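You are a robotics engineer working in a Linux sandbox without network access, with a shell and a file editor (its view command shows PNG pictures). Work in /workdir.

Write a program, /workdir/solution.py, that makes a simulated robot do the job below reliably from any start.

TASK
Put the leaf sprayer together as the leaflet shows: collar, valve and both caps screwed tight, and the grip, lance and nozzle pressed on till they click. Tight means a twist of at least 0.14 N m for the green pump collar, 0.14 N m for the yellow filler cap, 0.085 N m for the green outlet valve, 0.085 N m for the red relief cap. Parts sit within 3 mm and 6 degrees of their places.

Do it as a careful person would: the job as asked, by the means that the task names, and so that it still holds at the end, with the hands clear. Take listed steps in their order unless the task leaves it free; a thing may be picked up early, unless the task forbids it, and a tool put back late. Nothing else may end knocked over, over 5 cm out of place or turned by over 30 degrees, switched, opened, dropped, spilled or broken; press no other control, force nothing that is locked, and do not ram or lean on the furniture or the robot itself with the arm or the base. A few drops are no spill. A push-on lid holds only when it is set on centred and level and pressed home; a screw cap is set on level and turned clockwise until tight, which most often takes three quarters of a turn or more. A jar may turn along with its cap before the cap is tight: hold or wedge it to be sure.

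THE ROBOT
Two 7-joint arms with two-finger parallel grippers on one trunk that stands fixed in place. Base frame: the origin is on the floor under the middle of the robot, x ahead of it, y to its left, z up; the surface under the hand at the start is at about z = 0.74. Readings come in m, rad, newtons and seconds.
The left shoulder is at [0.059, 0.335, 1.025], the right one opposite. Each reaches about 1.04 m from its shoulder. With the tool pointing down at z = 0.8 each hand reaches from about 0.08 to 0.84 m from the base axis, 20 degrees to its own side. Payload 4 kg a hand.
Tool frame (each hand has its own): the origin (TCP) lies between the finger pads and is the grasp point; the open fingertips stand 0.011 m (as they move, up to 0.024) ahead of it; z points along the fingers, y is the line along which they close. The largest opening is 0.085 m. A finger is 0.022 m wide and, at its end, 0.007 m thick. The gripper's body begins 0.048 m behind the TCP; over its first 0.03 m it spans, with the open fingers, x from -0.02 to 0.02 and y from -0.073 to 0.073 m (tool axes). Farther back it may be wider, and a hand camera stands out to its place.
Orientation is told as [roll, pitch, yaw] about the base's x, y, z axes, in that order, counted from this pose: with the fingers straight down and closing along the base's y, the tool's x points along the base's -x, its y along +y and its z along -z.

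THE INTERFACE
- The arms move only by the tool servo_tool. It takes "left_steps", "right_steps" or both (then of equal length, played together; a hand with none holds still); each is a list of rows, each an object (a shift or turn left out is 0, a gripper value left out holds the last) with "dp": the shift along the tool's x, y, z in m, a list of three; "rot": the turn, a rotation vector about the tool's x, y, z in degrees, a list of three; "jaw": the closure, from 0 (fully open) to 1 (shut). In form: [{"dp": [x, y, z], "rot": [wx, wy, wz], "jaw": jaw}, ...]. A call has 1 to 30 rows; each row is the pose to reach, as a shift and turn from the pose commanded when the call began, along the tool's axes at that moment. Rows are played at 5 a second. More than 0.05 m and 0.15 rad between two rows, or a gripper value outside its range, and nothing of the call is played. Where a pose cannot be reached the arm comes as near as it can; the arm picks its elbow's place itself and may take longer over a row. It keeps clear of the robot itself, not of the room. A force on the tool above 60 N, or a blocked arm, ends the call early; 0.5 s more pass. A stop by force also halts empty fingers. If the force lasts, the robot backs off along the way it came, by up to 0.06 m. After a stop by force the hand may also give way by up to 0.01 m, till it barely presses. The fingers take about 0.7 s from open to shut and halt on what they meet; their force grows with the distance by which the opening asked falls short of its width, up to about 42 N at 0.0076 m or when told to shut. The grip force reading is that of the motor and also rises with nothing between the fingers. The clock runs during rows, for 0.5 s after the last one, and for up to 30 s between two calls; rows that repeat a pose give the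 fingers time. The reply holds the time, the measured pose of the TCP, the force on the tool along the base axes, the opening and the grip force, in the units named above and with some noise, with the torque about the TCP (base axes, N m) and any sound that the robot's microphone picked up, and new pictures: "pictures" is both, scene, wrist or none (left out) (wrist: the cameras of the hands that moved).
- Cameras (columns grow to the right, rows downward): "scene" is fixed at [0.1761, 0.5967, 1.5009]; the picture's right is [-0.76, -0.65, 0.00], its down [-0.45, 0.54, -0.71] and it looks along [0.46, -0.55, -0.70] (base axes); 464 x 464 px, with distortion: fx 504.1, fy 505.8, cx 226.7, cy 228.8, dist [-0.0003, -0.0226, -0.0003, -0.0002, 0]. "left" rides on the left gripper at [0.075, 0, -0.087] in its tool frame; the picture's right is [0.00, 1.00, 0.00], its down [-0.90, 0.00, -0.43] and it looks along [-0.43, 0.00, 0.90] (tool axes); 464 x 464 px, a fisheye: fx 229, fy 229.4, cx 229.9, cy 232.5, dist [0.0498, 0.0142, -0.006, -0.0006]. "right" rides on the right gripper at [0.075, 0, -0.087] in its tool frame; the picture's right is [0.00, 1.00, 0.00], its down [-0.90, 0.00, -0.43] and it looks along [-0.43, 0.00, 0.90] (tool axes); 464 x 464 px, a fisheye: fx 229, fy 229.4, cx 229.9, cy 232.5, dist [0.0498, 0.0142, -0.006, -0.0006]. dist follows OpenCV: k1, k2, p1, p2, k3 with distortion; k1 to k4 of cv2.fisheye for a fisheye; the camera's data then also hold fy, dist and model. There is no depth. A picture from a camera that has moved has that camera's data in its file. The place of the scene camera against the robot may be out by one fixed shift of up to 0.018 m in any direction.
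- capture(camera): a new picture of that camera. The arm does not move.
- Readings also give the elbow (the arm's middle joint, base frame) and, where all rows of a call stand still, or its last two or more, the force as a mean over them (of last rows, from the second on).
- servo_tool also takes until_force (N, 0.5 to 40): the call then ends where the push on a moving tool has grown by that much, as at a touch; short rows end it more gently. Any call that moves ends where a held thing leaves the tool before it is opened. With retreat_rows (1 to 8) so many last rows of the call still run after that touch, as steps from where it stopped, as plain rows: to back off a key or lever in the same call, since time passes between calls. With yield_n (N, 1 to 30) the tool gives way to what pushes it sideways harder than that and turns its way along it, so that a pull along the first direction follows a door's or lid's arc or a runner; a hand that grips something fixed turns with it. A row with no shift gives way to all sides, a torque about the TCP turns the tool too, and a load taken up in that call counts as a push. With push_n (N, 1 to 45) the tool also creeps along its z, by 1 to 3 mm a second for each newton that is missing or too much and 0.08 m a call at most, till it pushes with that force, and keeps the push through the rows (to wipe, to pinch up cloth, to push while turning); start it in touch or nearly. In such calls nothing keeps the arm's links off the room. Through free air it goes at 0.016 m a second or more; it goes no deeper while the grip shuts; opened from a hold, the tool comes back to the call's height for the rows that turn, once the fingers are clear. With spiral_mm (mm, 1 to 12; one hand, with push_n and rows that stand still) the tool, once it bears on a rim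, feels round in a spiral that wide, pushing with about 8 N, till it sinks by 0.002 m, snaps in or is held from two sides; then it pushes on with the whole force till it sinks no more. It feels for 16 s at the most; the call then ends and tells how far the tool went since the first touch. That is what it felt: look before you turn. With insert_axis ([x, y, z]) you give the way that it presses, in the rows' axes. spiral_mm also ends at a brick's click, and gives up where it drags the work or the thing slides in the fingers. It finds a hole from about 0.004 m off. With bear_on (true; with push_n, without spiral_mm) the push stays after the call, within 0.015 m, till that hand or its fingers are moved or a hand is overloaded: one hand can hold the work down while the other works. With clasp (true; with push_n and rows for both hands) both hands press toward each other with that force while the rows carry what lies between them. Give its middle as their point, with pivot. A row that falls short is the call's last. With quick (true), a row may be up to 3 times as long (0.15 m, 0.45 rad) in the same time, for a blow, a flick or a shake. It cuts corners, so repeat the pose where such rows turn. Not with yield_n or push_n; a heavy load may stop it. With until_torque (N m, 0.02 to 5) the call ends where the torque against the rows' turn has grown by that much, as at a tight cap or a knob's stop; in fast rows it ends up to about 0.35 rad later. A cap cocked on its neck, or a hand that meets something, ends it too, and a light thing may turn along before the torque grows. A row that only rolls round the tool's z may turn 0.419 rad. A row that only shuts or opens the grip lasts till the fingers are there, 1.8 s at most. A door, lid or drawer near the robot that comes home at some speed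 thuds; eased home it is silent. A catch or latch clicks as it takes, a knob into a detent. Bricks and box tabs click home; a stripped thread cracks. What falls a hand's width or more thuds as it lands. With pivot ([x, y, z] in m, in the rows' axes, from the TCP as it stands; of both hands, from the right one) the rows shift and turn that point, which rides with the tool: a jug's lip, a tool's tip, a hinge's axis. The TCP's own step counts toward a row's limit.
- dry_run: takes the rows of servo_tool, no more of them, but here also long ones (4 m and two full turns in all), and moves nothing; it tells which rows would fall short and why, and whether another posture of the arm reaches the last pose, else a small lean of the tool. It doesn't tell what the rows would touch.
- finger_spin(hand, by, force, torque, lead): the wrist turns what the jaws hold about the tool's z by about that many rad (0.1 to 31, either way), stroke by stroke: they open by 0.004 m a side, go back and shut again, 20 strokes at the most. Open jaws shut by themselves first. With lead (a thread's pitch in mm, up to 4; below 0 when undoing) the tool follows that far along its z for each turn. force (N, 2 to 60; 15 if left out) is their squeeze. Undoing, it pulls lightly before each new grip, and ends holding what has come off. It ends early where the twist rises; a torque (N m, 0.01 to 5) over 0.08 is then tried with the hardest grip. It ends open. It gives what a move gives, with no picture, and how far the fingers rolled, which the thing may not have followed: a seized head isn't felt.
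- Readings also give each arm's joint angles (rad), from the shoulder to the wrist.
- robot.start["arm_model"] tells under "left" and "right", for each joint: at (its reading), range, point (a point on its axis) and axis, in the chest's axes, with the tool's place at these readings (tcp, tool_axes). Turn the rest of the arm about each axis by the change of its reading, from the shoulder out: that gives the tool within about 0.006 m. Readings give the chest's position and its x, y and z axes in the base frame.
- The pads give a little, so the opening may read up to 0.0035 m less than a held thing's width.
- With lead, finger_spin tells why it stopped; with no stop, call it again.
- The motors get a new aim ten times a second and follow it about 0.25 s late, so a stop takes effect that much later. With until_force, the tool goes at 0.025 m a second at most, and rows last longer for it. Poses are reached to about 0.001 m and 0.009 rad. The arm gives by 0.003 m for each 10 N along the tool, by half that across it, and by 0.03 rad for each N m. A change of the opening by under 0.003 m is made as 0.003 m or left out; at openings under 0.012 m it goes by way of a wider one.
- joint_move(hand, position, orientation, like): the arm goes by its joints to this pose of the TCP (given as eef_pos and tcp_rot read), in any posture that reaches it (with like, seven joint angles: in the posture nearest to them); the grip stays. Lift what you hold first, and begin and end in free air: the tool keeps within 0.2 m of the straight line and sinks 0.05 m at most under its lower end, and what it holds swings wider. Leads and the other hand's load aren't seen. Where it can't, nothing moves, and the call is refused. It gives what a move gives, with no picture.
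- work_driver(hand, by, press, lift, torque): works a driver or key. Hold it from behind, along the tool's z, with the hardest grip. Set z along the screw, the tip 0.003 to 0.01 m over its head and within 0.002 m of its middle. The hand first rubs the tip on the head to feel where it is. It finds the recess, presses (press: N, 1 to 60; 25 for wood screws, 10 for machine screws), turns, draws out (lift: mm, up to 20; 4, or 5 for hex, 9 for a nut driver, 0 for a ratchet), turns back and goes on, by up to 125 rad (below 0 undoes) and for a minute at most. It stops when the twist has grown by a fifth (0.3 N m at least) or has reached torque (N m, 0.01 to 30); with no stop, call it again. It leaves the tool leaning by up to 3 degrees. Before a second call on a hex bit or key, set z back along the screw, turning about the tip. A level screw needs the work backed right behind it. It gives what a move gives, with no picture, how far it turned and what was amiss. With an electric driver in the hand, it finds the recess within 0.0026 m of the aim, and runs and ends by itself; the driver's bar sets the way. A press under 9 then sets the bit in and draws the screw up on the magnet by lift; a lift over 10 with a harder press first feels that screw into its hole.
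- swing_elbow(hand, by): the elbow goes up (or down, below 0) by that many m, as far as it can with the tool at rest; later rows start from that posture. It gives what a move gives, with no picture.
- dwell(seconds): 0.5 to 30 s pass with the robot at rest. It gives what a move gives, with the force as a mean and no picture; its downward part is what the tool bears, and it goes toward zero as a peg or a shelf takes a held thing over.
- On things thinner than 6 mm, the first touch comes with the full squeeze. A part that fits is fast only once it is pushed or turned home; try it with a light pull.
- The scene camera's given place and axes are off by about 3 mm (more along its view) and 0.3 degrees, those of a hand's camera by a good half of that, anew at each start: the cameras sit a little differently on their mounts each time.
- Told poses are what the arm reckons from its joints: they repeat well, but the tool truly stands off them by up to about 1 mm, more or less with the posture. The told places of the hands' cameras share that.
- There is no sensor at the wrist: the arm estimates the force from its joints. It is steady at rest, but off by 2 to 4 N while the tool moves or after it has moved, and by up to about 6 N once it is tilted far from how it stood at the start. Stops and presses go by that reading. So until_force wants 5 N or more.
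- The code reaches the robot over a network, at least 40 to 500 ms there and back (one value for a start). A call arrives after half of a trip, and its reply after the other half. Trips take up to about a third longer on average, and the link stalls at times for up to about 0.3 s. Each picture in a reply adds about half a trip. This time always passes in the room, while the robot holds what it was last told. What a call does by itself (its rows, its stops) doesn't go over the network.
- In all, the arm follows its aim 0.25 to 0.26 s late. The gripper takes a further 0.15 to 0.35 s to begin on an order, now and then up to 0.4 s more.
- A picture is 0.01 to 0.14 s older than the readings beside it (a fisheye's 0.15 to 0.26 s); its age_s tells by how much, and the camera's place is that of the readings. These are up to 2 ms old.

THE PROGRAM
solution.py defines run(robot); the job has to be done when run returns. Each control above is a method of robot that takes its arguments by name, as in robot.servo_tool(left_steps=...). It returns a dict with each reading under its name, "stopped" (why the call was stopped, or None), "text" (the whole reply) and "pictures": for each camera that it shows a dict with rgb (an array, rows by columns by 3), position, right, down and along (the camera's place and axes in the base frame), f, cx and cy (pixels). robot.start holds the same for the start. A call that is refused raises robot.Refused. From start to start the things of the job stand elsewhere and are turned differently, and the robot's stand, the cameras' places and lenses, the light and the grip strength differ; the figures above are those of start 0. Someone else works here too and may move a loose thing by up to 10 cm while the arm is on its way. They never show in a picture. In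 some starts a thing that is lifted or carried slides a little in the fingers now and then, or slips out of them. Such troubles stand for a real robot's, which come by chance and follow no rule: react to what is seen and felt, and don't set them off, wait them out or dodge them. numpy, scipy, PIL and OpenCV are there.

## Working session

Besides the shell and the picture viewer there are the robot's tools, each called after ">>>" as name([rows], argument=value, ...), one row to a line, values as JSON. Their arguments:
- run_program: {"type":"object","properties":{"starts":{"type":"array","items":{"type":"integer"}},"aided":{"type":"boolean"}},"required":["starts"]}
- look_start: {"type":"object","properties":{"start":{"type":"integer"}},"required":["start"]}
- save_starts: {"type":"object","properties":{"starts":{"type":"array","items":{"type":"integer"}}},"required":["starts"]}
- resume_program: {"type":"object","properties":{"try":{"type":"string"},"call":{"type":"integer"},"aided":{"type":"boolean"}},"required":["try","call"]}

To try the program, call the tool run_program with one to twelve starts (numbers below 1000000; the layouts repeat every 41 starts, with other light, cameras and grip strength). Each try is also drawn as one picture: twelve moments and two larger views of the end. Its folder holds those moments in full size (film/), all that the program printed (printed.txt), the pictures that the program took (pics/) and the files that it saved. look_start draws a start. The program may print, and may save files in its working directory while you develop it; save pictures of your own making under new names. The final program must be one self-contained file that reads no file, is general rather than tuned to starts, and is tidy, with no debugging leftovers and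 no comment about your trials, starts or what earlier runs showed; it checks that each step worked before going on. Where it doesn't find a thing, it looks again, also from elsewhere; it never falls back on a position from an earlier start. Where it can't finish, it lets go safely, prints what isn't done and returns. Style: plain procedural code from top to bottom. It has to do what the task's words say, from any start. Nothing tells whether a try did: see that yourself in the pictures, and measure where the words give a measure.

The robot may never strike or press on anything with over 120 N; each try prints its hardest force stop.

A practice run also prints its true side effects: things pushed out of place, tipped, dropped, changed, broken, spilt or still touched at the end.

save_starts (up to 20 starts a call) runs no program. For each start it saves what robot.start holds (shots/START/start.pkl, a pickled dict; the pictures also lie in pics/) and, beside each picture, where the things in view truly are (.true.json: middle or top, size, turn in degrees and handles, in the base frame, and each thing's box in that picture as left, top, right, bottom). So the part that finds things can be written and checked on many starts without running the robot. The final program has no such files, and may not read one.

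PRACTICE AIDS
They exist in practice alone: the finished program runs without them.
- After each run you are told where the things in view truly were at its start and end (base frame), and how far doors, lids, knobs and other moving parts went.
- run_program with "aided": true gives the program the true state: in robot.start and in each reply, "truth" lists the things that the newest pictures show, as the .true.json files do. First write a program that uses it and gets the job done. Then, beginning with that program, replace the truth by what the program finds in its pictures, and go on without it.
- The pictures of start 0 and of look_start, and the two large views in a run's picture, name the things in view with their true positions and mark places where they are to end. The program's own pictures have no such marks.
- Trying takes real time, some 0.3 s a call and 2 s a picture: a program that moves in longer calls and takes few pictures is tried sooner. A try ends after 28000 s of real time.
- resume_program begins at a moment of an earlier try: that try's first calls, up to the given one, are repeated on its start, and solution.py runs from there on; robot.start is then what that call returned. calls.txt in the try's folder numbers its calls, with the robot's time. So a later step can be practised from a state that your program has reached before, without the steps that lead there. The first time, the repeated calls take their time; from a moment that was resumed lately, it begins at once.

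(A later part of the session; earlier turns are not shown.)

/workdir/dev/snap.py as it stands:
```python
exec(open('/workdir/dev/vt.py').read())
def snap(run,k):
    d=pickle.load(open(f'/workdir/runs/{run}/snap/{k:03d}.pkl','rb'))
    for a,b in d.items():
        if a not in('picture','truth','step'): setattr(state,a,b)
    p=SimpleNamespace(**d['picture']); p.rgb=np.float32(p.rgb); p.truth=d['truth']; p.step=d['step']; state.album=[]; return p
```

```bash
cd /workdir; cat src/e_vision.py src/f_find.py
```

```text
# ---------------------------------------------------------------- seeing

def developed(hand, shot):
    """A picture from a hand camera, with what is needed to measure in it."""
    axes = np.array([shot["right"], shot["down"], shot["along"]], float)
    return SimpleNamespace(hand=hand, rgb=np.float32(shot["rgb"]), told=pose(np.multiply(shot["position"], 1000), axes.T),
                           focal=np.array([shot["f"], shot["fy"]]), centre=np.array([shot["cx"], shot["cy"]]),
                           lens=np.r_[shot["dist"][::-1], 1], hands=np.vstack([hand_solids(h) for h in HANDS]))


def camera(picture):
    return picture.told @ state.mount[picture.hand]


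def project(picture, points):
    p = carry(inverse(camera(picture)), points)
    off_axis = np.arctan2(np.hypot(p[..., 0], p[..., 1]), p[..., 2])[..., None]
    return picture.centre + picture.focal * unit(p[..., :2]) * off_axis * np.polyval(picture.lens, off_axis ** 2)


def sight(picture, pixels):
    """The directions in which the camera sees these pixels."""
    p, table = (pixels - picture.centre) / picture.focal, np.linspace(0, 1.5, 300)
    off_axis = np.interp(np.linalg.norm(p, axis=-1, keepdims=True), table * np.polyval(picture.lens, table ** 2), table)
    return np.concatenate([unit(p) * np.sin(off_axis), np.cos(off_axis)], -1) @ camera(picture)[:3, :3].T


def in_frame(picture, pixels):
    inside = ((pixels > 3) & (pixels < np.array(picture.rgb.shape[1::-1]) - 4)).all(-1)
    return inside & (np.linalg.norm((pixels - picture.centre) / picture.focal, axis=-1) < 1.14)


def shades(picture, pixels):
    """The colours at a table of pixels, as shares of white."""
    rgb = cv2.remap(picture.rgb, np.float32(pixels), None, cv2.INTER_LINEAR, borderMode=cv2.BORDER_REPLICATE)
    return rgb / state.white[picture.hand]


def likeness(colour, rgb):
    """From 0 to 1: how well a table of shades matches the colour."""
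    h, s, v = cv2.split(cv2.cvtColor(np.float32(rgb), cv2.COLOR_RGB2HSV))
    return np.clip(0.5 + np.minimum.reduce(COLOURS[colour](np.where(h > 290, h - 360, h), s, v)), 0, 1)


def circle(frame, z, r, kind):
    """Points on a rim, their tangents and their kind."""
    a = np.linspace(0, 2 * np.pi, int(14 + 1.3 * r), endpoint=False)
    radial = np.c_[np.cos(a), np.sin(a), 0 * a]
    return carry(frame, r * radial + z * Z), np.cross(Z, radial) @ frame[:3, :3].T, np.full(len(a), kind, "U8")


@functools.lru_cache(None)
def drawing(name):
    """What the camera can make out of a thing: its rims, its turned pieces and its solids."""
    if name == "tank":
        r, rims, pieces = 9, [circle(pose((*neck, 0)), *bore, "hole") for neck, bore in BORES.items()], []
        for a, across, along in ((0, 60, 100), (90, 100, 60), (180, 60, 100), (270, 100, 60)):
            frame = turn(Z, a) @ pose((across - r, 0, TANK_HEIGHT - r)) @ turn(X, 90)
            pieces.append((frame, (r - along, along - r, r), "white"))
        solids = [box(-60, 60, r - 100, 100 - r, 0, TANK_HEIGHT - r), box(r - 60, 60 - r, -100, 100, 0, TANK_HEIGHT - r),
                  box(r - 60, 60 - r, r - 100, 100 - r, 0, TANK_HEIGHT)]
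        solids += [placed(frame, cylinder(r, *section[:2]))[0] for frame, section, _ in pieces]
        solids += [cylinder(NECKS[neck][-1][2], TANK_HEIGHT, bore[0], *neck) for neck, bore in BORES.items()]
        return rims, pieces, np.array(solids)
    pieces = turned_pieces(name)
    rims = [circle(frame, z, r, colour) for frame, s, colour in pieces for z, r in ((s[0], s[2]), (s[1], s[-1]))[len(s) - 3:]]
    rims += [circle(np.eye(4), z, r, "coral" if name == "seal" else "hole") for z, r in PARTS[name]["holes"]]
    return rims, pieces, part_solids(name)


def outline(name, eye):
    """The edges of a thing as seen from the eye, in its own frame: points, outward directions and kinds.

    The kind is the thing's colour (or "plain") on its silhouette, "hole" on the rim of a dark hole, else "inner".
    """
    if name == "ball":
        centre = height(name) / 2 * Z
        facing = pose(centre, Rotation.align_vectors([eye - centre], [Z])[0].as_matrix())
        points, _, kinds = circle(facing, 0, height(name) / 2, "blue")
        return points, unit(points - centre), kinds
    rims, pieces, solids = drawing(name)
    curves = list(rims)
    for frame, s, colour in pieces:
        e, z = carry(inverse(frame), eye), np.linspace(s[0], s[1], int((s[1] - s[0]) / 3.5) + 3)[1:-1, None]
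        slope = (s[-1] - s[2]) / (s[1] - s[0])
        cosine = (s[2] + slope * (e[2] - s[0])) / (np.hypot(e[0], e[1]) + 1e-9)
        for side in (1, -1) if abs(cosine) < 1 else ():
            a = np.arctan2(e[1], e[0]) + side * np.arccos(cosine)
            radial = np.array([np.cos(a), np.sin(a), 0])
            curves.append((carry(frame, (s[2] + slope * (z - s[0])) * radial + z * Z),
                           np.tile(frame[:3, :3] @ (Z + slope * radial), (len(z), 1)), np.full(len(z), colour, "U8")))
    points, tangents, kinds = map(np.concatenate, zip(*curves))
    view = unit(points - eye)
    outward = unit(np.cross(tangents, view))
    plus, minus = (hidden(solids, eye, eye + 3 * (points + side * outward - eye)) for side in (0.8, -0.8))
    hole = kinds == "hole"
    flip = np.where(hole, (outward * np.cross(tangents, Z)).sum(1) < 0, plus & ~minus)
    outward[flip] *= -1
    kinds[(plus == minus) & ~hole] = "inner"
    keep = ~hidden(solids, eye, points - 0.5 * view, -0.25) & ((name != "tank") | (kinds != "inner"))
    return points[keep], outward[keep], kinds[keep]


def in_view(things, T, picture, blockers):
    """The edge points of the things (names and poses in the frame T) that the picture should show.

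    Gives the points in that frame, their pixels, their outward directions in the picture, their kinds,
    and the share of all edge points that they make up.
    """
    eye, found, count = camera(picture)[:3, 3], [], 0
    for name, P in things.items():
        points, outward, kinds = outline(name, carry(inverse(T @ P), eye))
        points, outward, count = carry(P, points), outward @ P[:3, :3].T, count + len(points)
        for neighbour, Q in things.items():
            if neighbour != name and neighbour not in ("seal", "ball"):
                keep = ~hidden(placed(Q, drawing(neighbour)[2]), carry(inverse(T), eye), points, -0.3)
                points, outward, kinds = points[keep], outward[keep], kinds[keep]
        found.append((points, outward, kinds))
    points, outward, kinds = map(np.concatenate, zip(*found))
    world = carry(T, points)
    pixels = project(picture, world)
    normals = unit(project(picture, carry(T, points + outward)) - pixels)
    keep = in_frame(picture, pixels) & ~hidden(picture.hands, eye, world, 1.2) & ~hidden(blockers, eye, world)
    return points[keep], pixels[keep], normals[keep], kinds[keep], keep.sum() / max(count, 1)


def across_edges(picture, pixels, normals, kinds, offsets):
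    """Along lines across the edges: the shades, and their likeness to each edge's own colour."""
    rgb = shades(picture, pixels[:, None] + normals[:, None] * offsets[:, None])
    own = np.zeros(rgb.shape[:2])
    for colour in set(kinds) & set(COLOURS):
        own[kinds == colour] = likeness(colour, rgb[kinds == colour])
    return rgb, own


def matches(things, T, picture, blockers, reach, in_colour=True):
    """Pairs the edge points with edges in the picture within about reach pixels, and weighs each pair."""
    points, pixels, normals, kinds, _ = in_view(things, T, picture, blockers)
    kinds[np.isin(kinds, [] if in_colour else list(COLOURS))] = "plain"
    if not len(points):
        return points, pixels, normals, kinds, np.zeros(0)
    offsets = np.arange(-1.5 * reach - 2, 1.5 * reach + 2.1, 0.5)
    rgb, own = across_edges(picture, pixels, normals, kinds, offsets)
    slope = 2 * ndimage.gaussian_filter1d(rgb, 1.1 + reach / 12, axis=1, order=1)
    light = slope.mean(2)
    strength = np.sqrt(light ** 2 + 2 * ((slope - light[..., None]) ** 2).sum(2))
    coloured = np.isin(kinds, list(COLOURS))
    inside, outside = (own[:, np.clip(np.arange(len(offsets)) + by, 0, len(offsets) - 1)] for by in (-3, 4))
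    gate = np.where(coloured[:, None], 0.12 + 0.88 * inside * (1 - 0.8 * outside), 0.5 if reach < 5 else 0.25)
    gate[kinds == "hole"] = light[kinds == "hole"] > 0
    peak = (strength >= np.roll(strength, 1, 1)) & (strength > np.roll(strength, -1, 1))
    merit = peak * gate * np.tanh(strength / 0.09)
    best, row = (merit * np.exp(-(offsets / reach) ** 2))[:, 1:-1].argmax(1) + 1, np.arange(len(points))
    before, at, after = (strength[row, best + k] for k in (-1, 0, 1))
    found = offsets[best] + np.clip(0.25 * (before - after) / np.minimum(before - 2 * at + after, -1e-9), -0.25, 0.25)
    return points, pixels + normals * found[:, None], normals, kinds, merit[row, best]


def astray(picture, T, pair):
    """By how many pixels each edge point stands outside the edge that it was paired with."""
    points, pixels, normals = pair[:3]
    return ((project(picture, carry(T, points)) - pixels) * normals).sum(1)


def fit(things, T, pictures, blockers, slack, pivot=None, reaches=(9, 6, 3, 2, 1.5), calibrate=False):
    """Moves the frame T till the edges of the things lie on those in the pictures.

    slack: how far it may be off, in mm along and in degrees about the axes of the pose pivot.
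    With calibrate, the place of the camera on its hand is put right too.
    """
    pivot = T if pivot is None else pivot
    slack = np.r_[slack, 0.4, [1.5, 1.5, 1.5, 0.15, 0.15, 0.15] if calibrate else []]
    x, lever = np.zeros(len(slack)), inverse(pivot) @ T

    def moved(x):
        if calibrate:
            state.mount[pictures[0].hand] = nudged(np.eye(4), x[7:])
        return pivot @ nudged(np.eye(4), x[:6]) @ lever

    def misfit(x):
        T = moved(x)
        return np.concatenate([astray(picture, T, pair) + x[6] * (pair[3] != "hole") * (pair[3] != "inner")
                               for picture, pair in zip(pictures, pairs)])

    for reach in reaches:
        pairs = [matches(things, moved(x), picture, blockers, reach) for picture in pictures]
        weights, r, step = np.concatenate([pair[-1] for pair in pairs]), misfit(x), 0 * x
        J = np.array([(misfit(x + 0.02 * d) - r) / 0.02 for d in np.eye(len(x))]).T
        for spread in np.array([1, 0.7, 0.5, 0.35, 0.35, 0.35]) * reach:
            w = weights / (1 + ((r + J @ step) / spread) ** 2) * 1.5 / (1 + reach)
            prior = 1 / (slack ** 2 + (x + step) ** 2 / 6)
            step = np.linalg.solve(J.T * w @ J + np.diag(prior), -J.T * w @ r - prior * x)
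        x = x + step
    return moved(x)


def overlap(name, T, picture, blockers):
    """A rough measure, from 0 to 1, of how well a patch of the part's colour fills its silhouette."""
    _, pixels, normals, kinds, share = in_view({name: np.eye(4)}, T, picture, blockers)
    coloured = np.isin(kinds, list(COLOURS))
    if coloured.sum() < 6:
        return 0
    own = across_edges(picture, pixels, normals, kinds, np.array([-3.5, -1.5, 1.5, 3.5]))[1][coloured]
    return (own @ [0.5, 0.5, -0.5, -0.5]).mean() * share ** 0.3


def support(things, T, pictures, blockers, in_colour=True):
    """From 0 to 1: how closely the edges of the things lie on edges (of the right colour) in the pictures."""
    votes = weights = 0
    for picture in pictures:
        pair = matches(things, T, picture, blockers, 2, in_colour)
        kinds, nearness = pair[3], 200 / np.linalg.norm(camera(picture)[:3, 3] - T[:3, 3])
        vote = np.minimum(pair[4] * np.where(np.isin(kinds, ("plain", "inner")), 2, 1.2), 1)
        vote = vote / (1 + (astray(picture, T, pair) / 1.3) ** 4)
        weight = np.where(kinds == "inner", 0.3, 1) * nearness
        votes, weights = votes + weight @ np.where(kinds == "inner", 0.4 + 0.6 * vote, vote), weights + weight.sum()
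    return votes / (weights + 3)


def share_shown(things, T, picture, blockers):
    return in_view(things, T, picture, blockers)[-1]


# ---------------------------------------------------------------- finding things in pictures

def assembly():
    return {"tank": np.eye(4), **state.mounted}


def balance_white(pictures):
    """Takes the brighter part of the tank's top for white."""
    top = carry(state.tank, [(x, y, TANK_HEIGHT) for x in (-46, -38, 38, 46) for y in (-88, -75, -30, 30, 75, 88)])
    seen = []
    for picture in pictures:
        pixels = project(picture, top)
        keep = in_frame(picture, pixels) & ~hidden(picture.hands, camera(picture)[:3, 3], top, 3)
        seen.append(shades(picture, pixels[None])[0, keep])
    seen = np.vstack(seen)
    if len(seen) > 8:
        state.white[pictures[0].hand] *= np.median(seen[seen.min(1) >= np.percentile(seen.min(1), 60)], axis=0)


def search_tank(pictures):
    """Looks for the tank's white oblong in a view from above that is made of the pictures. Gives its pose or None."""
    grid = np.stack(np.meshgrid(np.arange(330, 950, 6), np.arange(-480, 480, 6), BOARD_TOP + TANK_HEIGHT), -1)[:, :, 0]
    votes, views = np.zeros((2, *grid.shape[:2]), np.float32)
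    for picture in pictures:
        pixels = project(picture, grid)
        covered = hidden(picture.hands, camera(picture)[:3, 3], grid.reshape(-1, 3), 2).reshape(votes.shape)
        valid = in_frame(picture, pixels) & ~covered
        votes += valid * (2 * likeness("white", shades(picture, pixels)) - 1)
        views += valid
    guesses, patch = [], np.stack(np.meshgrid(*[np.arange(-150, 151, 6)] * 2, 0), -1)[:, :, 0]
    for yaw in range(0, 180, 6):
        beyond = (abs(patch @ turn(Z, yaw)[:3, :3]) - [60, 100, 99]).max(-1)
        match = cv2.filter2D(votes / np.maximum(views, 1), -1, np.float32((beyond < 0) * 1.6 - (beyond < 24) * 0.6))
        at = np.unravel_index(match.argmax(), match.shape)
        guesses.append((match[at], pose(grid[at] - TANK_HEIGHT * Z) @ turn(Z, yaw)))
    found = [fit(assembly(), T @ turn(Z, flip), pictures, NOTHING, [15, 15, 0.5, 0.1, 0.1, 8], reaches=(14, 10, 6, 4, 2))
             for _, T in sorted(guesses, key=lambda g: -g[0])[:2] for flip in (0, 180)]
    scores = [support(assembly(), T, pictures, NOTHING) for T in found]
    return found[np.argmax(scores)] if max(scores) > 0.45 else None


@functools.lru_cache(None)
def resting_ways(name, leaning=False):
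    """The ways in which a part can rest on a flat top, or also lean on something: its tilt, and the height of its middle."""
    z, r = np.array([(s[k], s[2 - 3 * k]) for s in PARTS[name]["sections"] for k in (0, 1)]).T
    tilts = np.radians(np.arange(181))[:, None]
    above = (r * np.sin(tilts) - (z - np.average(z, weights=r ** 2)) * np.cos(tilts)).max(1)
    low = [0] if name in ("ball", "seal") else list(np.flatnonzero(above == ndimage.minimum_filter1d(above, 9)))
    low += [25, 45, 65, 90, 115, 135, 155] if leaning and name != "ball" else []
    return [(int(t), (r * np.sin(tilts[t]) - (z - height(name) / 2) * np.cos(tilts[t])).max()) for t in low]


def at_rest(name, way, place, yaw, spin=0):
    """The pose of a part that rests in this way with its middle above the place."""
    return pose(place + way[1] * Z) @ turn(Z, yaw) @ turn(Y, way[0]) @ turn(Z, spin) @ pose(-height(name) / 2 * Z)


def resting_poses(name, place, leaning):
    for way in resting_ways(name, leaning):
        lying, sided = 0 < way[0] < 180, name == "nozzle"
        for yaw in range(0, 360, 30) if lying or sided else [0]:
            for spin in (79, -79) if lying and sided else [0]:
                yield at_rest(name, way, place, yaw, spin)


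def patches(name, picture, blockers):
    """The patches in the picture that could be the part: how far they are, the floor under them, and their directions."""
    coloured = [(s, colour) for s, colour in zip(PARTS[name]["sections"], PARTS[name]["colours"]) if colour]
    sizes = sum(2 * (s[1] - s[0]) * s[2] for s, _ in coloured), np.pi * max(s[2] for s, _ in coloured) ** 2
    mask = np.uint8(likeness(coloured[0][1], picture.rgb / state.white[picture.hand]) > 0.5)
    eye, blockers = camera(picture)[:3, 3], np.vstack([picture.hands, blockers])
    if coloured[0][1] == "white":
        white_things = np.vstack([leaflet(), placed(state.tank, tank_solids()[:2])])
        mask[mask > 0] = ~hidden(white_things, eye, eye + 900 * sight(picture, np.argwhere(mask)[:, ::-1]), 2)
    _, _, stats, centres = cv2.connectedComponentsWithStats(cv2.morphologyEx(mask, cv2.MORPH_CLOSE, np.ones((3, 3))))
    for area, centre in zip(stats[1:, 4] / picture.focal.prod(), centres[1:]):
        way = sight(picture, centre) if area > 3e-4 and in_frame(picture, centre) else Z
        for level in (TABLE_TOP, BOARD_TOP, BOARD_TOP + TANK_HEIGHT) if way[2] < -0.3 else ():
            far = (level + 14 - eye[2]) / way[2]
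            spot = eye + far * way
            if (250 < spot[0] < 1000 and abs(spot[1]) < 750 and 0.2 * min(sizes) < area * far ** 2 < 2 * sum(sizes)
                    and level in floors_near(spot) and not hidden(blockers, eye, (spot - 25 * way)[None])[0]):
                yield far, spot - 14 * Z, way


def guesses(name, picture, place, way, leaning):
    """Resting poses that put the coloured portion of the part on the line of sight."""
    pieces = [(carry(frame, (s[0] + s[1]) / 2 * Z), (s[1] - s[0]) * s[2])
              for frame, s, colour in turned_pieces(name) if colour != "plain"]
    centre = sum(p * area for p, area in pieces) / sum(area for _, area in pieces)
    eye = camera(picture)[:3, 3]
    for T in resting_poses(name, place, leaning):
        for c in carry(T, [centre, (height(name) - 4) * Z][:1 + (T[2, 2] > 0.99 and height(name) > 50)]):
            yield shifted(T, eye + way * (c[2] - eye[2]) / way[2] - c)


def flipped(name, T):
    return T @ pose(height(name) * Z) @ turn(X, 180)


def end_for_end(name, T, pictures):
    """Whether a cap lies the other way round than T has it: its open end is dark in the middle, its top is not."""
    bore, radius, vote = PARTS[name]["holes"][0][1], PARTS[name]["sections"][0][2], 0
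    for picture in pictures:
        eye = camera(picture)[:3, 3]
        for z, side in ((0, -1), (height(name), 1)):
            rings = [circle(T, z, r, "")[0] for r in (0.6 * bore, (bore + radius) / 2)]
            toward = eye - carry(T, z * Z)
            facing = side * T[:3, 2] @ unit(toward)
            covered = hidden(np.vstack([picture.hands, screens(name)]), eye, rings[1]).mean()
            if facing > 0.25 and covered < 0.2 and in_frame(picture, project(picture, rings[1])).all():
                inner, outer = (np.median(shades(picture, project(picture, ring)[None]).max(2)) for ring in rings)
                vote += side * np.clip(0.77 - inner / (outer + 1e-3), -0.25, 0.25) * facing / (toward @ toward)
    return vote > 0


def fit_resting(name, T, pictures, reaches=(9, 6, 3, 2, 1.5)):
    """Fits a part that rests on a flat top, beginning with the resting pose that is nearest to T."""
    centre, yaw, swivel = middle(name, T), heading(T[:3, 2]), 0.1 if name == "ball" else 10
    way = min(resting_ways(name), key=lambda w: abs(w[0] - angle(T[:3, 2], Z)))
    place = np.r_[centre[:2], min(floors_near(centre, 5), key=lambda z: abs(z + way[1] - centre[2]))]
    T = at_rest(name, way, place, yaw, heading(at_rest(name, way, place, yaw)[:3, :3].T @ T[:3, 0]))
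    slack = [5, 5, 0.1, swivel if 0 < way[0] < 180 else 0.1, 0.1, swivel]
    return fit({name: np.eye(4)}, T, pictures, screens(name), slack, pose(middle(name, T)) @ turn(Z, yaw), reaches)


def plausibility(name, T, pictures):
    """Up to 1. It is less for a part that would be sunk in something, mostly hidden, or tall and standing on its head."""
    solids, blockers = np.vstack([floors(), leaflet(), placed(state.tank, tank_solids()[:1]), stands(name)]), screens(name)
    sunk, on_its_head = clearance(solids, carry(T, part_skin(name))) < -4.5, height(name) > 80 and T[2, 2] < -0.9
    shown = max(share_shown({name: np.eye(4)}, T, picture, blockers) for picture in pictures)
    return (1 - 0.4 * sunk) * (1 - 0.2 * on_its_head) * min(0.5 + shown, 1)


def measure(name, T, pictures):
    """Fits a loose part freely and as resting on a flat top, a lying one also end for end. Gives the best score and pose."""
    things, blockers, swivel = {name: np.eye(4)}, screens(name), 0.1 if name == "ball" else 10
    slack = [8, 8, 2, swivel, swivel, 2 * swivel]
    free = fit(things, T, pictures, blockers, slack, pose(middle(name, T)))
    if name == "nozzle":
        turned = [fit(things, free @ turn(Z, by), pictures, blockers, slack, pose(middle(name, T))) for by in range(40, 360, 40)]
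        free = max([free] + turned, key=lambda U: support(things, U, pictures, blockers))
    length = 10 + height(name) / 2 * np.hypot(*free[:2, 2]) + PARTS[name]["sections"][0][2]
    propped = len(set(floors_near(middle(name, free), length))) > 1 or (
        clearance(blockers, carry(free, part_skin(name))) < 3 and free[2, 2] < 0.97)
    fits = [(0.94 if propped else 0.8, free), (1, fit_resting(name, free, pictures, (5, 3, 2, 1.5))),
            (1, fit_resting(name, T, pictures))]
    if name not in ("ball", "seal") and abs(free[2, 2]) < 0.5:
        fits.append((0.92, fit_resting(name, flipped(name, free), pictures)))
    scores = np.array([[support(things, U, pictures, blockers, in_colour) for in_colour in (True, False)] for _, U in fits])
    scores *= [[weight * plausibility(name, U, pictures)] for weight, U in fits]
    best = scores.sum(1).argmax()
    T = fits[best][1]
    if name == "seal" and T[2, 2] < 0 or name == "red cap" and end_for_end(name, T, pictures):
        T = flipped(name, T)
    return scores[best][0], T


def best_views(name, T, pictures, count=4):
    blockers = screens(name)
    return sorted(pictures, key=lambda p: -share_shown({name: np.eye(4)}, T, p, blockers)
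                  / np.linalg.norm(camera(p)[:3, 3] - T[:3, 3]))[:count]


def candidates(name, pictures, leaning):
    """Scores and poses for all that might be the part in the pictures. With leaning, odd poses are tried too."""
    blockers, groups = screens(name), []
    spots = [(*patch, picture) for picture in pictures for patch in patches(name, picture, blockers)]
    for _, place, way, picture in sorted(spots, key=lambda s: s[0]):
        group = next((g for g in groups if np.linalg.norm(g[0][1] - place) < 22), None)
        if group is None:
            groups.append([(picture, place, way)])
        else:
            group.append((picture, place, way))
    likely = [[state.board @ pose((*STANDS[name][:2], 0))]] if name in STANDS else []
    likely += [[state.tank @ on_neck(name, PARTS[name]["rest"])]] if name == "nozzle" and "filter" in state.mounted else []
    for group in groups:
        likely.append([])
        for picture, place, way in group[:2]:
            rough = [(overlap(name, T, picture, blockers), T) for T in guesses(name, picture, place, way, leaning)]
            likely[-1] += [T for score, T in sorted(rough, key=lambda r: r[0])[-4 - 6 * leaning:] + rough[:1] if score > 0.15]
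    ranked = []
    for poses in filter(None, likely):
        views = best_views(name, poses[0], pictures, 3)
        rough = [(np.mean([overlap(name, T, p, blockers) for p in views]), T) for T in poses]
        ranked.append(sorted(rough, key=lambda r: -r[0]))
    for group in sorted(ranked, key=lambda g: -g[0][0])[:5]:
        tried = []
        for score, T in group:
            alike = any(gap(T, U)[1] < 20 and gap(T, U)[0] < 6 for U in tried)
            if score > 0.1 and not alike and (len(tried) < 3 + 3 * leaning or T[2, 2] > 0.99):
                tried.append(T)
                yield measure(name, T, best_views(name, T, pictures))


def doubt(name, T):
    """Each time that a part could not be taken at a place counts against its being there."""
    return 0.12 * sum(np.linalg.norm(place - middle(name, T)) < 15 for place in state.misses[name])


def clashes(name, T):
    """Whether another loose part lies where this one would."""
    taken = np.vstack([NOTHING] + [placed(P, part_solids(n)) for n, P in state.loose.items()])
    return clearance(taken, carry(T, part_skin(name))) < -3 or clearance(taken, middle(name, T)[None]) < 2


def search_parts(names, pictures):
    """Looks for the loose parts in the pictures and notes where they lie. The least doubtful part chooses first."""
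    found = {}
    for name in names:
        options = [(score - doubt(name, T), T) for score, T in candidates(name, pictures, len(names) == 1 < len(pictures))]
        found[name] = sorted(options, key=lambda c: -c[0])
    while True:
        for name, options in found.items():
            options[:] = [(score, T) for score, T in options if score > 0.42 and name not in state.loose and not clashes(name, T)]
        leads = {name: options[0][0] - max([0.3] + [score for score, T in options if gap(T, options[0][1])[0] > 120])
                 for name, options in found.items() if options}
        if not leads:
            return
        name = max(leads, key=leads.get)
        state.loose[name] = found[name][0][1]
```

```bash
cd /workdir; cat dev/log.py; echo ------; cat dev/sim.py; echo ------; cat dev/mc.py; echo -----; cat dev/ed.py dev/show.sh; ls runs | tail -30
```

```text
# ---- development logging
import pickle, time, traceback, copy, os
np.set_printoptions(suppress=True, precision=1, linewidth=200)
TRUE={'seal':'pump seal','barrel':'pump barrel','ball':'valve ball','plunger':'pump plunger','collar':'green pump collar','grip':'black pump grip','poppet':'relief poppet','strainer':'filler strainer','red cap':'red relief cap','yellow cap':'yellow filler cap','dip tube':'dip tube','valve':'green outlet valve','lance':'brass lance','filter':'nozzle filter','nozzle':'orange nozzle'}
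D=SimpleNamespace(f=None,n=0,pic=0,truth={},depth=0,step='')
def L(*a):
    if D.f is None: D.f=open('log.txt','a')
    D.f.write('%6.1f '%state.reading['time']+' '*D.depth+' '.join(str(x) for x in a)+'\n'); D.f.flush()
def snapshot(): return {k:v for k,v in vars(state).items() if k not in('robot','album','reading')}|{'reading':{k:v for k,v in state.reading.items() if k not in('pictures',)}}
class Spy:
    def __init__(s,r): s.r=r; s.Refused=r.Refused; s.start=r.start
    def __getattr__(s,c):
        def call(**k):
            r=getattr(s.r,c)(**k); D.n+=1
            if r.get('truth'): D.truth={t['name']:t for t in r['truth']}
            if c=='capture': return r
            h=k.get('hand') or ('left' if 'left_steps' in k else 'right' if 'right_steps' in k else state.at_work or 'left')
            old,state.reading=state.reading,r; T=measured(h)
            p=carry(inverse(state.tank),T[:3,3]) if state.tank is not None else T[:3,3]
            L('#%d'%D.n,c[:5],h[0],len(k.get(h+'_steps',[])),{a:b for a,b in k.items() if a.startswith(('until','push','spir'))} or '','p',p,'sl %.0f yaw %.1f'%(slant(T),heading(T[:3,1])),'F',force(h),'Tz %.2f'%r[h+'_ft_torque'][2],'w %.1f'%opening(h),'q',joints(h)[[1,2,5,6]],
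              'HEARD %s'%r['heard'] if r.get('heard') else '','STOP '+r['stopped'][:150] if r['stopped'] else '')
            if r['stopped']: open('stops.txt','a').write('#%d %s\n'%(D.n,r['text']))
            return r
        return call
def tdiff(name,T):
    t=D.truth.get(TRUE[name])
    if not t or T is None: return ''
    return 'err %s tilt %.0f/%d'%(carry(T,[7*(name=='nozzle'),0,height(name)/2])-np.array(t['centre'])*1000,angle(T[:3,2],Z),t['tilt'])+(' yaw %.0f/%d'%(heading(T[:3,0]),t['yaw']) if name=='nozzle' else '')
def ttank():
    t=D.truth.get('sprayer tank')
    return t and pose([t['centre'][0]*1000,t['centre'][1]*1000,BOARD_TOP])@turn(Z,t['yaw']+90)@pose((0,25.5,0))
def tseat(name):
    t=D.truth.get(TRUE[name]); K=ttank()
    return '' if not t or K is None else 'TRUE seat %s tilt %d relyaw %d'%(carry(inverse(K),np.array(t['centre'])*1000)-[*PARTS[name]['neck'],height(name)/2],t['tilt'],rel(name)[0])
def rel(name):
    t,k=D.truth.get(TRUE[name]),D.truth.get('sprayer tank')
    return t and k and (wrapped(t['yaw']-k['yaw']),k['yaw'],round(t['centre'][2]*1000-BOARD_TOP-height(name)/2,1))
def wrap(fn,after=None,enter=False):
    f=globals()[fn]
    def g(*a,**k):
        if enter: L('>',fn,*[x for x in a if isinstance(x,(str,int,float))]); D.depth+=1
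        t=time.process_time()
        try: r=f(*a,**k)
        except Trouble as e: L('TROUBLE in',fn,e); raise
        finally: D.depth-=enter
        if after: L(fn,after(r,*a),'cpu %.1f'%(time.process_time()-t))
        return r
    globals()[fn]=g
_dev=developed
def developed(hand,shot):
    p=_dev(hand,shot); D.pic+=1; p.id=D.pic; os.makedirs('snap',exist_ok=True)
    pickle.dump(dict(snapshot(),picture=dict(vars(p),rgb=np.uint8(p.rgb)),truth=D.truth,step=D.step),open('snap/%03d.pkl'%D.pic,'wb')); L('picture',D.pic); return p
_sup=support
def support(*a): D.sup=_sup(*a); return D.sup
def _tank(r,*a):
    K=ttank(); return '%s sup %.2f at %s %.1f'%(r,D.sup,state.tank[:3,3],heading(state.tank[:3,0]))+('' if K is None else ' err %s %.1f'%(state.tank[:3,3]-K[:3,3],wrapped(heading(state.tank[:3,0])-heading(K[:3,0]))))
wrap('track_tank',_tank)
wrap('look_closely',lambda r,n,p:'%s sup %.2f %s'%(r,D.sup,tdiff(n,state.loose[n])))
wrap('look_at_spout',lambda r,n,p:'%s sup %.2f %s exact yaw %.1f'%(r,support({n:np.eye(4)},state.loose[n],[p],screens(n)),tdiff(n,state.loose[n]),heading(state.loose[n][:3,0])))
_lih=look_in_hand
def look_in_hand(h,p,m):
    n,H=state.held[h]; r=_lih(h,p,m); H2=state.held[h][1]; c=(tip(state.width)-6)*Z; M=H2@inverse(H)
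    L('look_in_hand','sup %.2f'%support({n:np.eye(4)},measured(h)@H2,[p],NOTHING),'moved',carry(M,c)-c,Rotation.from_matrix(M[:3,:3]).as_rotvec(degrees=True),tdiff(n,measured(h)@H2),'| before',tdiff(n,measured(h)@H)); return r
wrap('look_at_rod',lambda r,p:'%s sup %.2f top %s %s'%(r,D.sup,carry(state.mounted['plunger'],109*Z),tdiff('plunger',state.tank@state.mounted['plunger'])))
_fit=fit
def fit(*a,**k): D.fit=_fit(*a,**k); return D.fit
wrap('look_at_seat',lambda r,n,p:'%s %s tilt %.1f sup %.2f %s'%(r,(inverse(state.tank@state.mounted[n])@D.fit)[:3,3],angle(D.fit[:3,2],Z),D.sup,tseat(n)))
wrap('feel_for_hole',lambda r,h:r,True)
wrap('search_parts',lambda r,ns,p:'missing %s'%[n for n in ns if n not in state.loose])
wrap('plan_move',lambda r,n,c,t,b:r and '%s slant %.0f lean %.0f w %d+%d%s%s'%(r.hand,slant(state.loose[n]@r.grasp),slant(r.grasp),r.width,r.extra,' BOLD'*b,' ODD'*(c is not grasps(n))))
wrap('plan_stroke',lambda r,n:r and '%s lean %.0f yaw %d span %d'%(r.hand,slant(r.grasp),r.yaw,r.span))
wrap('tank_follows',lambda r,*a:'%.1f turned %.0f rel %s'%(r,state.turned[D.step]+a[2],rel(D.step)))
wrap('lower',lambda r,*a:'z %.1f'%r)
wrap('calibrate',lambda r,h:'%s %s white %s'%(state.mount[h][:3,3],Rotation.from_matrix(state.mount[h][:3,:3]).as_rotvec(degrees=True)*10,state.white[h]))
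for fn in 'survey take insert set_down screw stroke check_seat search_round recover put_away park find_tank relocate_tank'.split(): wrap(fn,enter=True)
wrap('press',lambda r,*a:r,True)
wrap('travel')
_mount=mount
def mount(name):
    D.step=name; os.makedirs('snap',exist_ok=True); k=0
    while os.path.exists('snap/step_%s_%d.pkl'%(name,k)): k+=1
    pickle.dump(dict(snapshot(),call=D.n),open('snap/step_%s_%d.pkl'%(name,k),'wb')); L('=== MOUNT',name,'call',D.n); _mount(name)
_run=run
def run(robot):
    t=time.time()
    try:
        _run(Spy(robot))
        if D.truth:
            seen={}; ps=[]
            for k in range(3): ps+=view(carry(state.tank,150*Z),170,unlike=ps,slope=35); seen.update(D.truth)
            D.truth=seen
            for n in state.mounted: L('FINAL',n,tseat(n))
            L('FINAL tank',rel('tank' if 0 else 'collar'))
            for h in HANDS: park(h)
    except Exception: L(traceback.format_exc()); print(traceback.format_exc()[-600:])
    L('END real %.0f cpu %.0f'%(time.time()-t,time.process_time()))
------
"""Kinematic dry run of the whole job without vision: checks planning and routing on the true layouts."""
import sys,time,glob,os; sys.path.insert(0,'/workdir/dev')
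for f in sorted(glob.glob('/workdir/src/[a-z]_*.py')): exec(compile(open(f).read(),f,'exec'))
import warnings; warnings.simplefilter('ignore')
import cam,truth as TR,pickle
np.set_printoptions(suppress=True,precision=2,linewidth=170)
TRUE={'seal':'pump seal','barrel':'pump barrel','ball':'valve ball','plunger':'pump plunger','collar':'green pump collar','grip':'black pump grip','poppet':'relief poppet','strainer':'filler strainer','red cap':'red relief cap','yellow cap':'yellow filler cap','dip tube':'dip tube','valve':'green outlet valve','lance':'brass lance','filter':'nozzle filter','nozzle':'orange nozzle'}
class Fake:
    class Refused(Exception): pass
    def __init__(s,n):
        s.start=cam.start(n); s.r=dict(s.start); state.reading=s.r; s.T={h:measured(h) for h in HANDS}; s.name=None; s.turned=0; s.notes=[]; s.jm=0
        for h in HANDS: s.r[h+'_ft_torque']=[0,0,0]
    def put(s,h,T,q=None):
        s.T[h]=T; s.r=dict(s.r); s.r[h+'_eef_pos']=T[:3,3]/1000; s.r[h+'_tcp_rot']=Rotation.from_matrix((T@DOWNWARD)[:3,:3]).as_euler('xyz'); q=s.r[h+'_joint angles']=posture(h,T,np.array(s.r[h+'_joint angles'] if q is None else q))
        far=np.linalg.norm(mirrored(h,T)[:3,3]-WRIST_TO_TCP*mirrored(h,T)[:3,2]-SHOULDER)
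        if far>730 or (abs(q)>JOINT_LIMITS+[0,0,0,.05,.6,.12,.17]).any(): s.notes.append('%s LIMIT %s %.0f'%(s.name,q,far))
        if state.tank is not None and s.name:
            c=clearance(obstacles(s.name),carry(T,hand_shape(round(opening(h)))[1]),2)
            if c<-2.5 and not s.pushing: s.notes.append('%s HIT %.1f'%(s.name,c))
    def servo_tool(s,**k):
        s.pushing=sys._getframe(3).f_code.co_name in('press','stroke','wind','lower'); s.r=dict(s.r,stopped=None,heard='click' if sys._getframe(3).f_code.co_name=='press' else None,text='')
        for h in HANDS:
            t0=s.r[h+'_ft_torque'][2]; T0=s.T[h]; rows=k.get(h+'_steps',[]); assert len(rows)<=30; zc=PARTS[s.name]['rest'] if 'until_force' in k and sys._getframe(3).f_code.co_name=='lower' and h in state.held else None
            for r in rows:
                T=T0@pose(np.array(r.get('dp',[0,0,0]))*1000,Rotation.from_rotvec(r.get('rot',[0,0,0]),degrees=True).as_matrix()); g=gap(T,s.T[h])
                assert g[0]<50 and (g[1]<8.59 or g[1]<24 and angle(T[:3,2],s.T[h][:3,2])<.01 and g[0]<.01),g
                if opening(h)<PARTS[s.name or 'ball']['width']+1 and s.pushing and h not in state.held:
                    s.turned+=wrapped(heading(s.T[h][:3,1])-heading(T[:3,1])); s.r[h+'_ft_torque']=[0,0,max(0,s.turned-720)*.013]
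                else: s.r[h+'_ft_torque']=[0,0,0]
                if 'jaw' in r: s.r[h+'_grip_width']=((s.w if sys._getframe(3).f_code.co_name=='take' else PARTS[s.name]['width']) if r['jaw']==1 else FULL_OPENING*(1-r['jaw']))/1000
                s.put(h,T); s.r['time']+=.2
                if zc is not None and (inverse(state.tank)@T@state.held[h][1])[2,3]<zc+1: s.r['stopped']='force'; break
                if 'until_torque' in k and s.r[h+'_ft_torque'][2]>k['until_torque']+t0: s.r['stopped']='torque'; s.r['text']="row's line"; break
        s.r['time']+=.7; return s.r
    def joint_move(s,hand,position,orientation,like): s.put(hand,pose(np.array(position)*1000,Rotation.from_euler('xyz',orientation).as_matrix())@DOWNWARD,like); s.jm+=1; s.r['time']+=8; return s.r
    def swing_elbow(s,**k): return s.r
    def dwell(s,**k): return s.r
def photograph(hand): return SimpleNamespace(hand=hand,told=measured(hand)@pose(CAMERA))
def track_tank(*p): return True
def tank_follows(h,a,d): return min(d,max(0,F.turned-720))
def look_closely(n,p):
    T=state.loose[n]
    if n in F.moved:
        c=middle(n,T); way=min(resting_ways(n),key=lambda w:abs(w[0]-angle(T[:3,2],Z))); state.loose[n]=at_rest(n,way,np.r_[c[:2],floor_under(c)],heading(T[:3,2]),79*(way[0]>0)); F.moved.remove(n)
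    return True
def look_in_hand(h,p,m): return True
def look_at_rod(p): state.mounted['plunger']=on_neck('plunger',57.9)@turn(Z,rng.uniform(0,360))@turn(Y,6); return True
def look_at_seat(n,p): return True
def search_round(n,p): return False
def pushing(hand,T,n): return T
_sd=set_down
def set_down(h,t): F.moved.append(state.held[h][0]); F.notes.append('stage '+state.held[h][0]); _sd(h,t)
_mount=mount
def mount(n): F.name=n; F.turned=0; _mount(n)
_take=take
def look_at_spout(n,p): return True
def take(n,pl,lk):
    if n=='nozzle': F.notes.append('nozzle %s lean %d'%(pl.hand,slant(pl.grasp)))
    if slant(pl.grasp)>30 and n not in('valve','nozzle'): F.notes.append('%s lean %d'%(n,slant(pl.grasp)))
    F.w=pl.width; _take(n,pl,lk)
_ps=plan_stroke
def plan_stroke(n):
    r=_ps(n); F.notes.append('%s:%s'%(n[0],r and (round(slant(r.grasp)),r.span))); return r
def survey():
    t=TR.truth(N); state.tank=state.board=pose(np.array([*t['sprayer tank']['centre'][:2],0])*1000+[0,25.5,BOARD_TOP]); park('left'); park('right'); state.at_work='left'
    for n,tn in TRUE.items():
        if tn not in t: F.notes.append('unseen '+n); c=carry(state.tank,(136,-110,0)); tilt=0
        else: c=np.array(t[tn]['centre'])*1000; tilt=0 if n=='ball' else t[tn]['tilt']
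        way=min(resting_ways(n),key=lambda w:abs(w[0]-tilt)); 
        for k in range(30):
            T=at_rest(n,way,np.r_[c[:2],floor_under(c)],rng.uniform(0,360),rng.choice([79,-79]))
            if not way[0] or clearance(obstacles(n)[1:],carry(T,part_skin(n)),2)>-1: break
        state.loose[n]=T
for a in sys.argv[1:]:
    N=int(a)%100; rng=np.random.default_rng(int(a)); t=time.time(); F=Fake(N); F.moved=[]; print('== start',a,flush=True); run(F)
    notes=[x for i,x in enumerate(F.notes) if i==0 or x[:12]!=F.notes[i-1][:12] or 'lean' in x]
    print('  tank',state.tank[:2,3],'cpu %.0f sim %.0f jm %d'%(time.time()-t,F.r['time'],F.jm),notes,flush=True)
------
"""Monte Carlo of the planner on shuffled layouts (and on parts dropped anywhere): mc.py mode from to"""
import sys; ARGS=sys.argv[1:]; sys.argv=sys.argv[:1]
exec(open('/workdir/dev/sim.py').read())
LAY=[]
for n in range(41):
    t=TR.truth(n); k=np.array(t['sprayer tank']['centre'][:2])*1000+[0,25.5]
    LAY.append((k,{a:(np.array(t[b]['centre'][:2])*1000-k,t[b]['tilt']) for a,b in TRUE.items() if b in t}))
def drop(n,c,way,yaw): return at_rest(n,way,np.r_[c[:2],floor_under(c)],yaw,rng.choice([79,-79]))
def survey():
    state.tank=state.board=pose([*LAY[rng.integers(41)][0],BOARD_TOP]); park('left'); park('right'); state.at_work='left'
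    for n in sorted(TRUE,key=lambda n:-height(n)):
        while True:
            L=LAY[rng.integers(41)][1]
            if n not in L: continue
            xy,tilt=L[n]; stand=min(np.hypot(xy[0]-s[0],xy[1]-s[1]) for s in STANDS.values())<3
            c=carry(state.board,[*(xy+(0 if stand else rng.uniform(-20,20,2))),0])
            way=min(resting_ways(n),key=lambda w:abs(w[0]-tilt*(n!='ball')))
            T=drop(n,c,way,rng.uniform(0,360)); O=obstacles(n)
            if stand or clearance(O[1:2],carry(T,part_skin(n)),2)>-1 and clearance(O[2:],carry(T,part_skin(n)))>GAP: break
        state.loose[n]=T
_pf=plan_fetch
def plan_fetch(n):
    r=_pf(n)
    if not r: F.notes.append('NONE %s at %s tilt %.0f'%(n,carry(inverse(state.tank),middle(n,state.loose[n])).round(),angle(state.loose[n][:3,2],Z)))
    return r
_pm=plan_move
def plan_move(n,c,t,b):
    r=_pm(n,c,t,b)
    if r and b: F.notes.append(('BOLD ' if c is grasps(n) else 'ODD ')+n)
    return r
def screw(n): state.tight.add(n); state.mounted[n][2,3]=PARTS[n]['home']
GAP=14
if ARGS[0]=='drop':
    _m=mount
    def mount(n):
        if n in state.loose and n not in F.dropped:
            F.dropped.add(n); a=middle(n,state.loose[n]); b=carry(state.tank,[*PARTS[n]['neck'],0])
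            while True:
                c=a+(b-a)*rng.uniform(0,1)+rng.normal(0,50,3); ways=resting_ways(n); lying=[w for w in ways if 0<w[0]<180]
                ways=lying if lying and (height(n)>45 or rng.random()<.6) else ways
                T=drop(n,c,ways[rng.integers(len(ways))],rng.uniform(0,360)); O=obstacles(n)
                if clearance(O[1:],carry(T,part_skin(n)),2)>-1: break
            state.loose[n]=T
        try: _m(n)
        except Trouble as e:
            F.notes.append('FAIL %s: %s'%(n,e)); F.fails[n]=F.fails.get(n,0)+1
            if n in state.loose and F.fails[n]<3 and not state.held: return
            for h in list(state.held): state.held.pop(h); set_jaws(h,70)
            state.loose.pop(n,None); state.mounted[n]=on_neck(n,PARTS[n].get('home',PARTS[n]['rest'])); state.tight.add(n); F.notes.append('GAVEUP '+n)
for a in range(int(ARGS[1]),int(ARGS[2])):
    rng=np.random.default_rng(a); t=time.time(); F=Fake(0); F.moved=[]; F.dropped=set(); F.fails={}; print('== case',a,flush=True); run(F)
    notes=[x for i,x in enumerate(F.notes) if (i==0 or x[:12]!=F.notes[i-1][:12]) and not any(w in x for w in('lean','LIMIT','seal HIT'))]
    print('  tank',state.tank[:2,3],'cpu %.0f jm %d'%(time.time()-t,F.jm),notes,flush=True)
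-----
def sub(f,a,b,n=1):
    f='/workdir/'+f; s=open(f).read(); assert s.count(a)>=1,(f,a); assert n==0 or s.count(a)==n,(f,a,s.count(a)); open(f,'w').write(s.replace(a,b))
def between(f,a,b,new):
    f='/workdir/'+f; s=open(f).read(); i=s.index(a); j=s.index(b,i) if b else len(s); open(f,'w').write(s[:i]+new+s[j:])
#!/bin/bash
# show.sh run from to [grep-out]
grep -vE '^ *[0-9.]+ +(picture|> )' runs/$1/log.txt | sed -n "/$2/,/$3/p" | sed "s/stopped in row/row/; s/ ([a-z]* hand): the force on the tool changed.*/ FORCE/; s/ ([a-z]* hand): the torque grew.*/ TORQUE/; s/np.float64//g; s/ cpu 0\.[0-9]//; s/ q \[[^]]*\]//; s/ servo//; s/{'until_\([a-z]\)[a-z]*': \([0-9.]\{1,4\}\)[0-9]*}/u\1\2/; s/  */ /g; s/\[ /[/g" | cut -c1-210
021_start16
021_start21
021_start23
021_start24
021_start25
021_start27
021_start28
021_start4
022_start14
022_start21
022_start28
022_start30
022_start31
022_start35
022_start37
022_start38
022_start39
022_start40
023_start35
023_start38
023_start42
023_start43
023_start46
023_start47
023_start49
023_start50
023_start53
023_start54
024_start35
024_start38
```

```bash
cd /workdir; cat dev/pics.py; cat dev/final.py
```

```text
"""pics.py run:pattern ... : shows the pictures taken just before log lines that match, with the model drawn in."""
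import sys,re; sys.path.insert(0,'/workdir/dev')
exec(open('/workdir/dev/snap.py').read()); from mont import mont
def before(run,pat):
    k=None;out=[]
    for l in open(f'/workdir/runs/{run}/log.txt'):
        m=re.search(r'picture (\d+)',l)
        if m: k=int(m[1])
        elif re.search(pat,l): out.append((k,l.strip()))
    return out
def state_of(p,name):
    for h,(n,H) in state.held.items():
        if n==name: return measured(h)@H,NONE
    if name in state.loose: return state.loose[name],screens(name)
    if name in state.mounted: return state.tank@state.mounted[name],NONE
    return None,None
if __name__=='__main__':
    ims=[]
    for a in sys.argv[1:]:
        run,pat=a.split(':',1)
        ks=[(int(k),'') for k in pat.split(',')] if re.fullmatch(r'[\d,]+',pat) else before(run,pat)
        for k,l in ks:
            p=snap(run,k); print(run,k,l[:150]); T,B=state_of(p,p.step)
            im=cv2.resize(np.uint8(p.rgb)[:,:,::-1].copy(),(320,320),interpolation=cv2.INTER_AREA); ims.append(label(im,f'{run[4:]} {k} {p.step}'))
            if T is not None:
                _,px,*_=in_view({p.step:np.eye(4)},T,p,B); c=project(p,middle(p.step,T))
                ims.append(draw(p,{p.step:np.eye(4)},T,B,size=320,half=max(50,np.ptp(px,axis=0).max()/2+20) if len(px) else 80,centre=c))
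            else: ims.append(np.zeros((320,320,3),np.uint8))
    mont(ims,4,'/tmp/m.png')
import sys,glob,re,numpy as np
HOME={'seal':115,'barrel':35,'ball':39,'plunger':58,'collar':105,'grip':155,'poppet':93,'strainer':70,'red cap':100.4,'yellow cap':101,'dip tube':15,'valve':100,'lance':147,'filter':225,'nozzle':225}
for f in sorted(glob.glob(f'/workdir/runs/{sys.argv[1]}/log.txt')):
    out=[]; t=open(f).read()
    for n,v,tl,y in re.findall(r'FINAL ([a-z ]+) TRUE seat \[([^]]*)\] tilt (\d+) relyaw (-?\d+)',t):
        v=np.array(v.split(),float); v[2]-=HOME[n]
        if n=='nozzle': v[0]+=7; out.append('nozyaw %s'%y)
        if np.hypot(*v[:2])>(3.3 if n=='valve' else 1.6) or abs(v[2])>1.1 or int(tl)>2: out.append('%s %s tilt %s'%(n,v.round(1).tolist(),tl))
    turned={}; step=None
    for l in t.split('\n'):
        if '=== MOUNT' in l: step=l.split('MOUNT ')[1][0]
        m=re.search(r'tank_follows \S+ turned (\d+)',l)
        if m: turned[step]=int(m[1])
    k=re.search(r'FINAL tank \(\S+ (\S+),',t)
    print(f.split('/')[-2],len(re.findall('FINAL.*TRUE',t)),*out,list(turned.values()),'tank',k and float(k[1])+90,re.findall('END.*',t))
```

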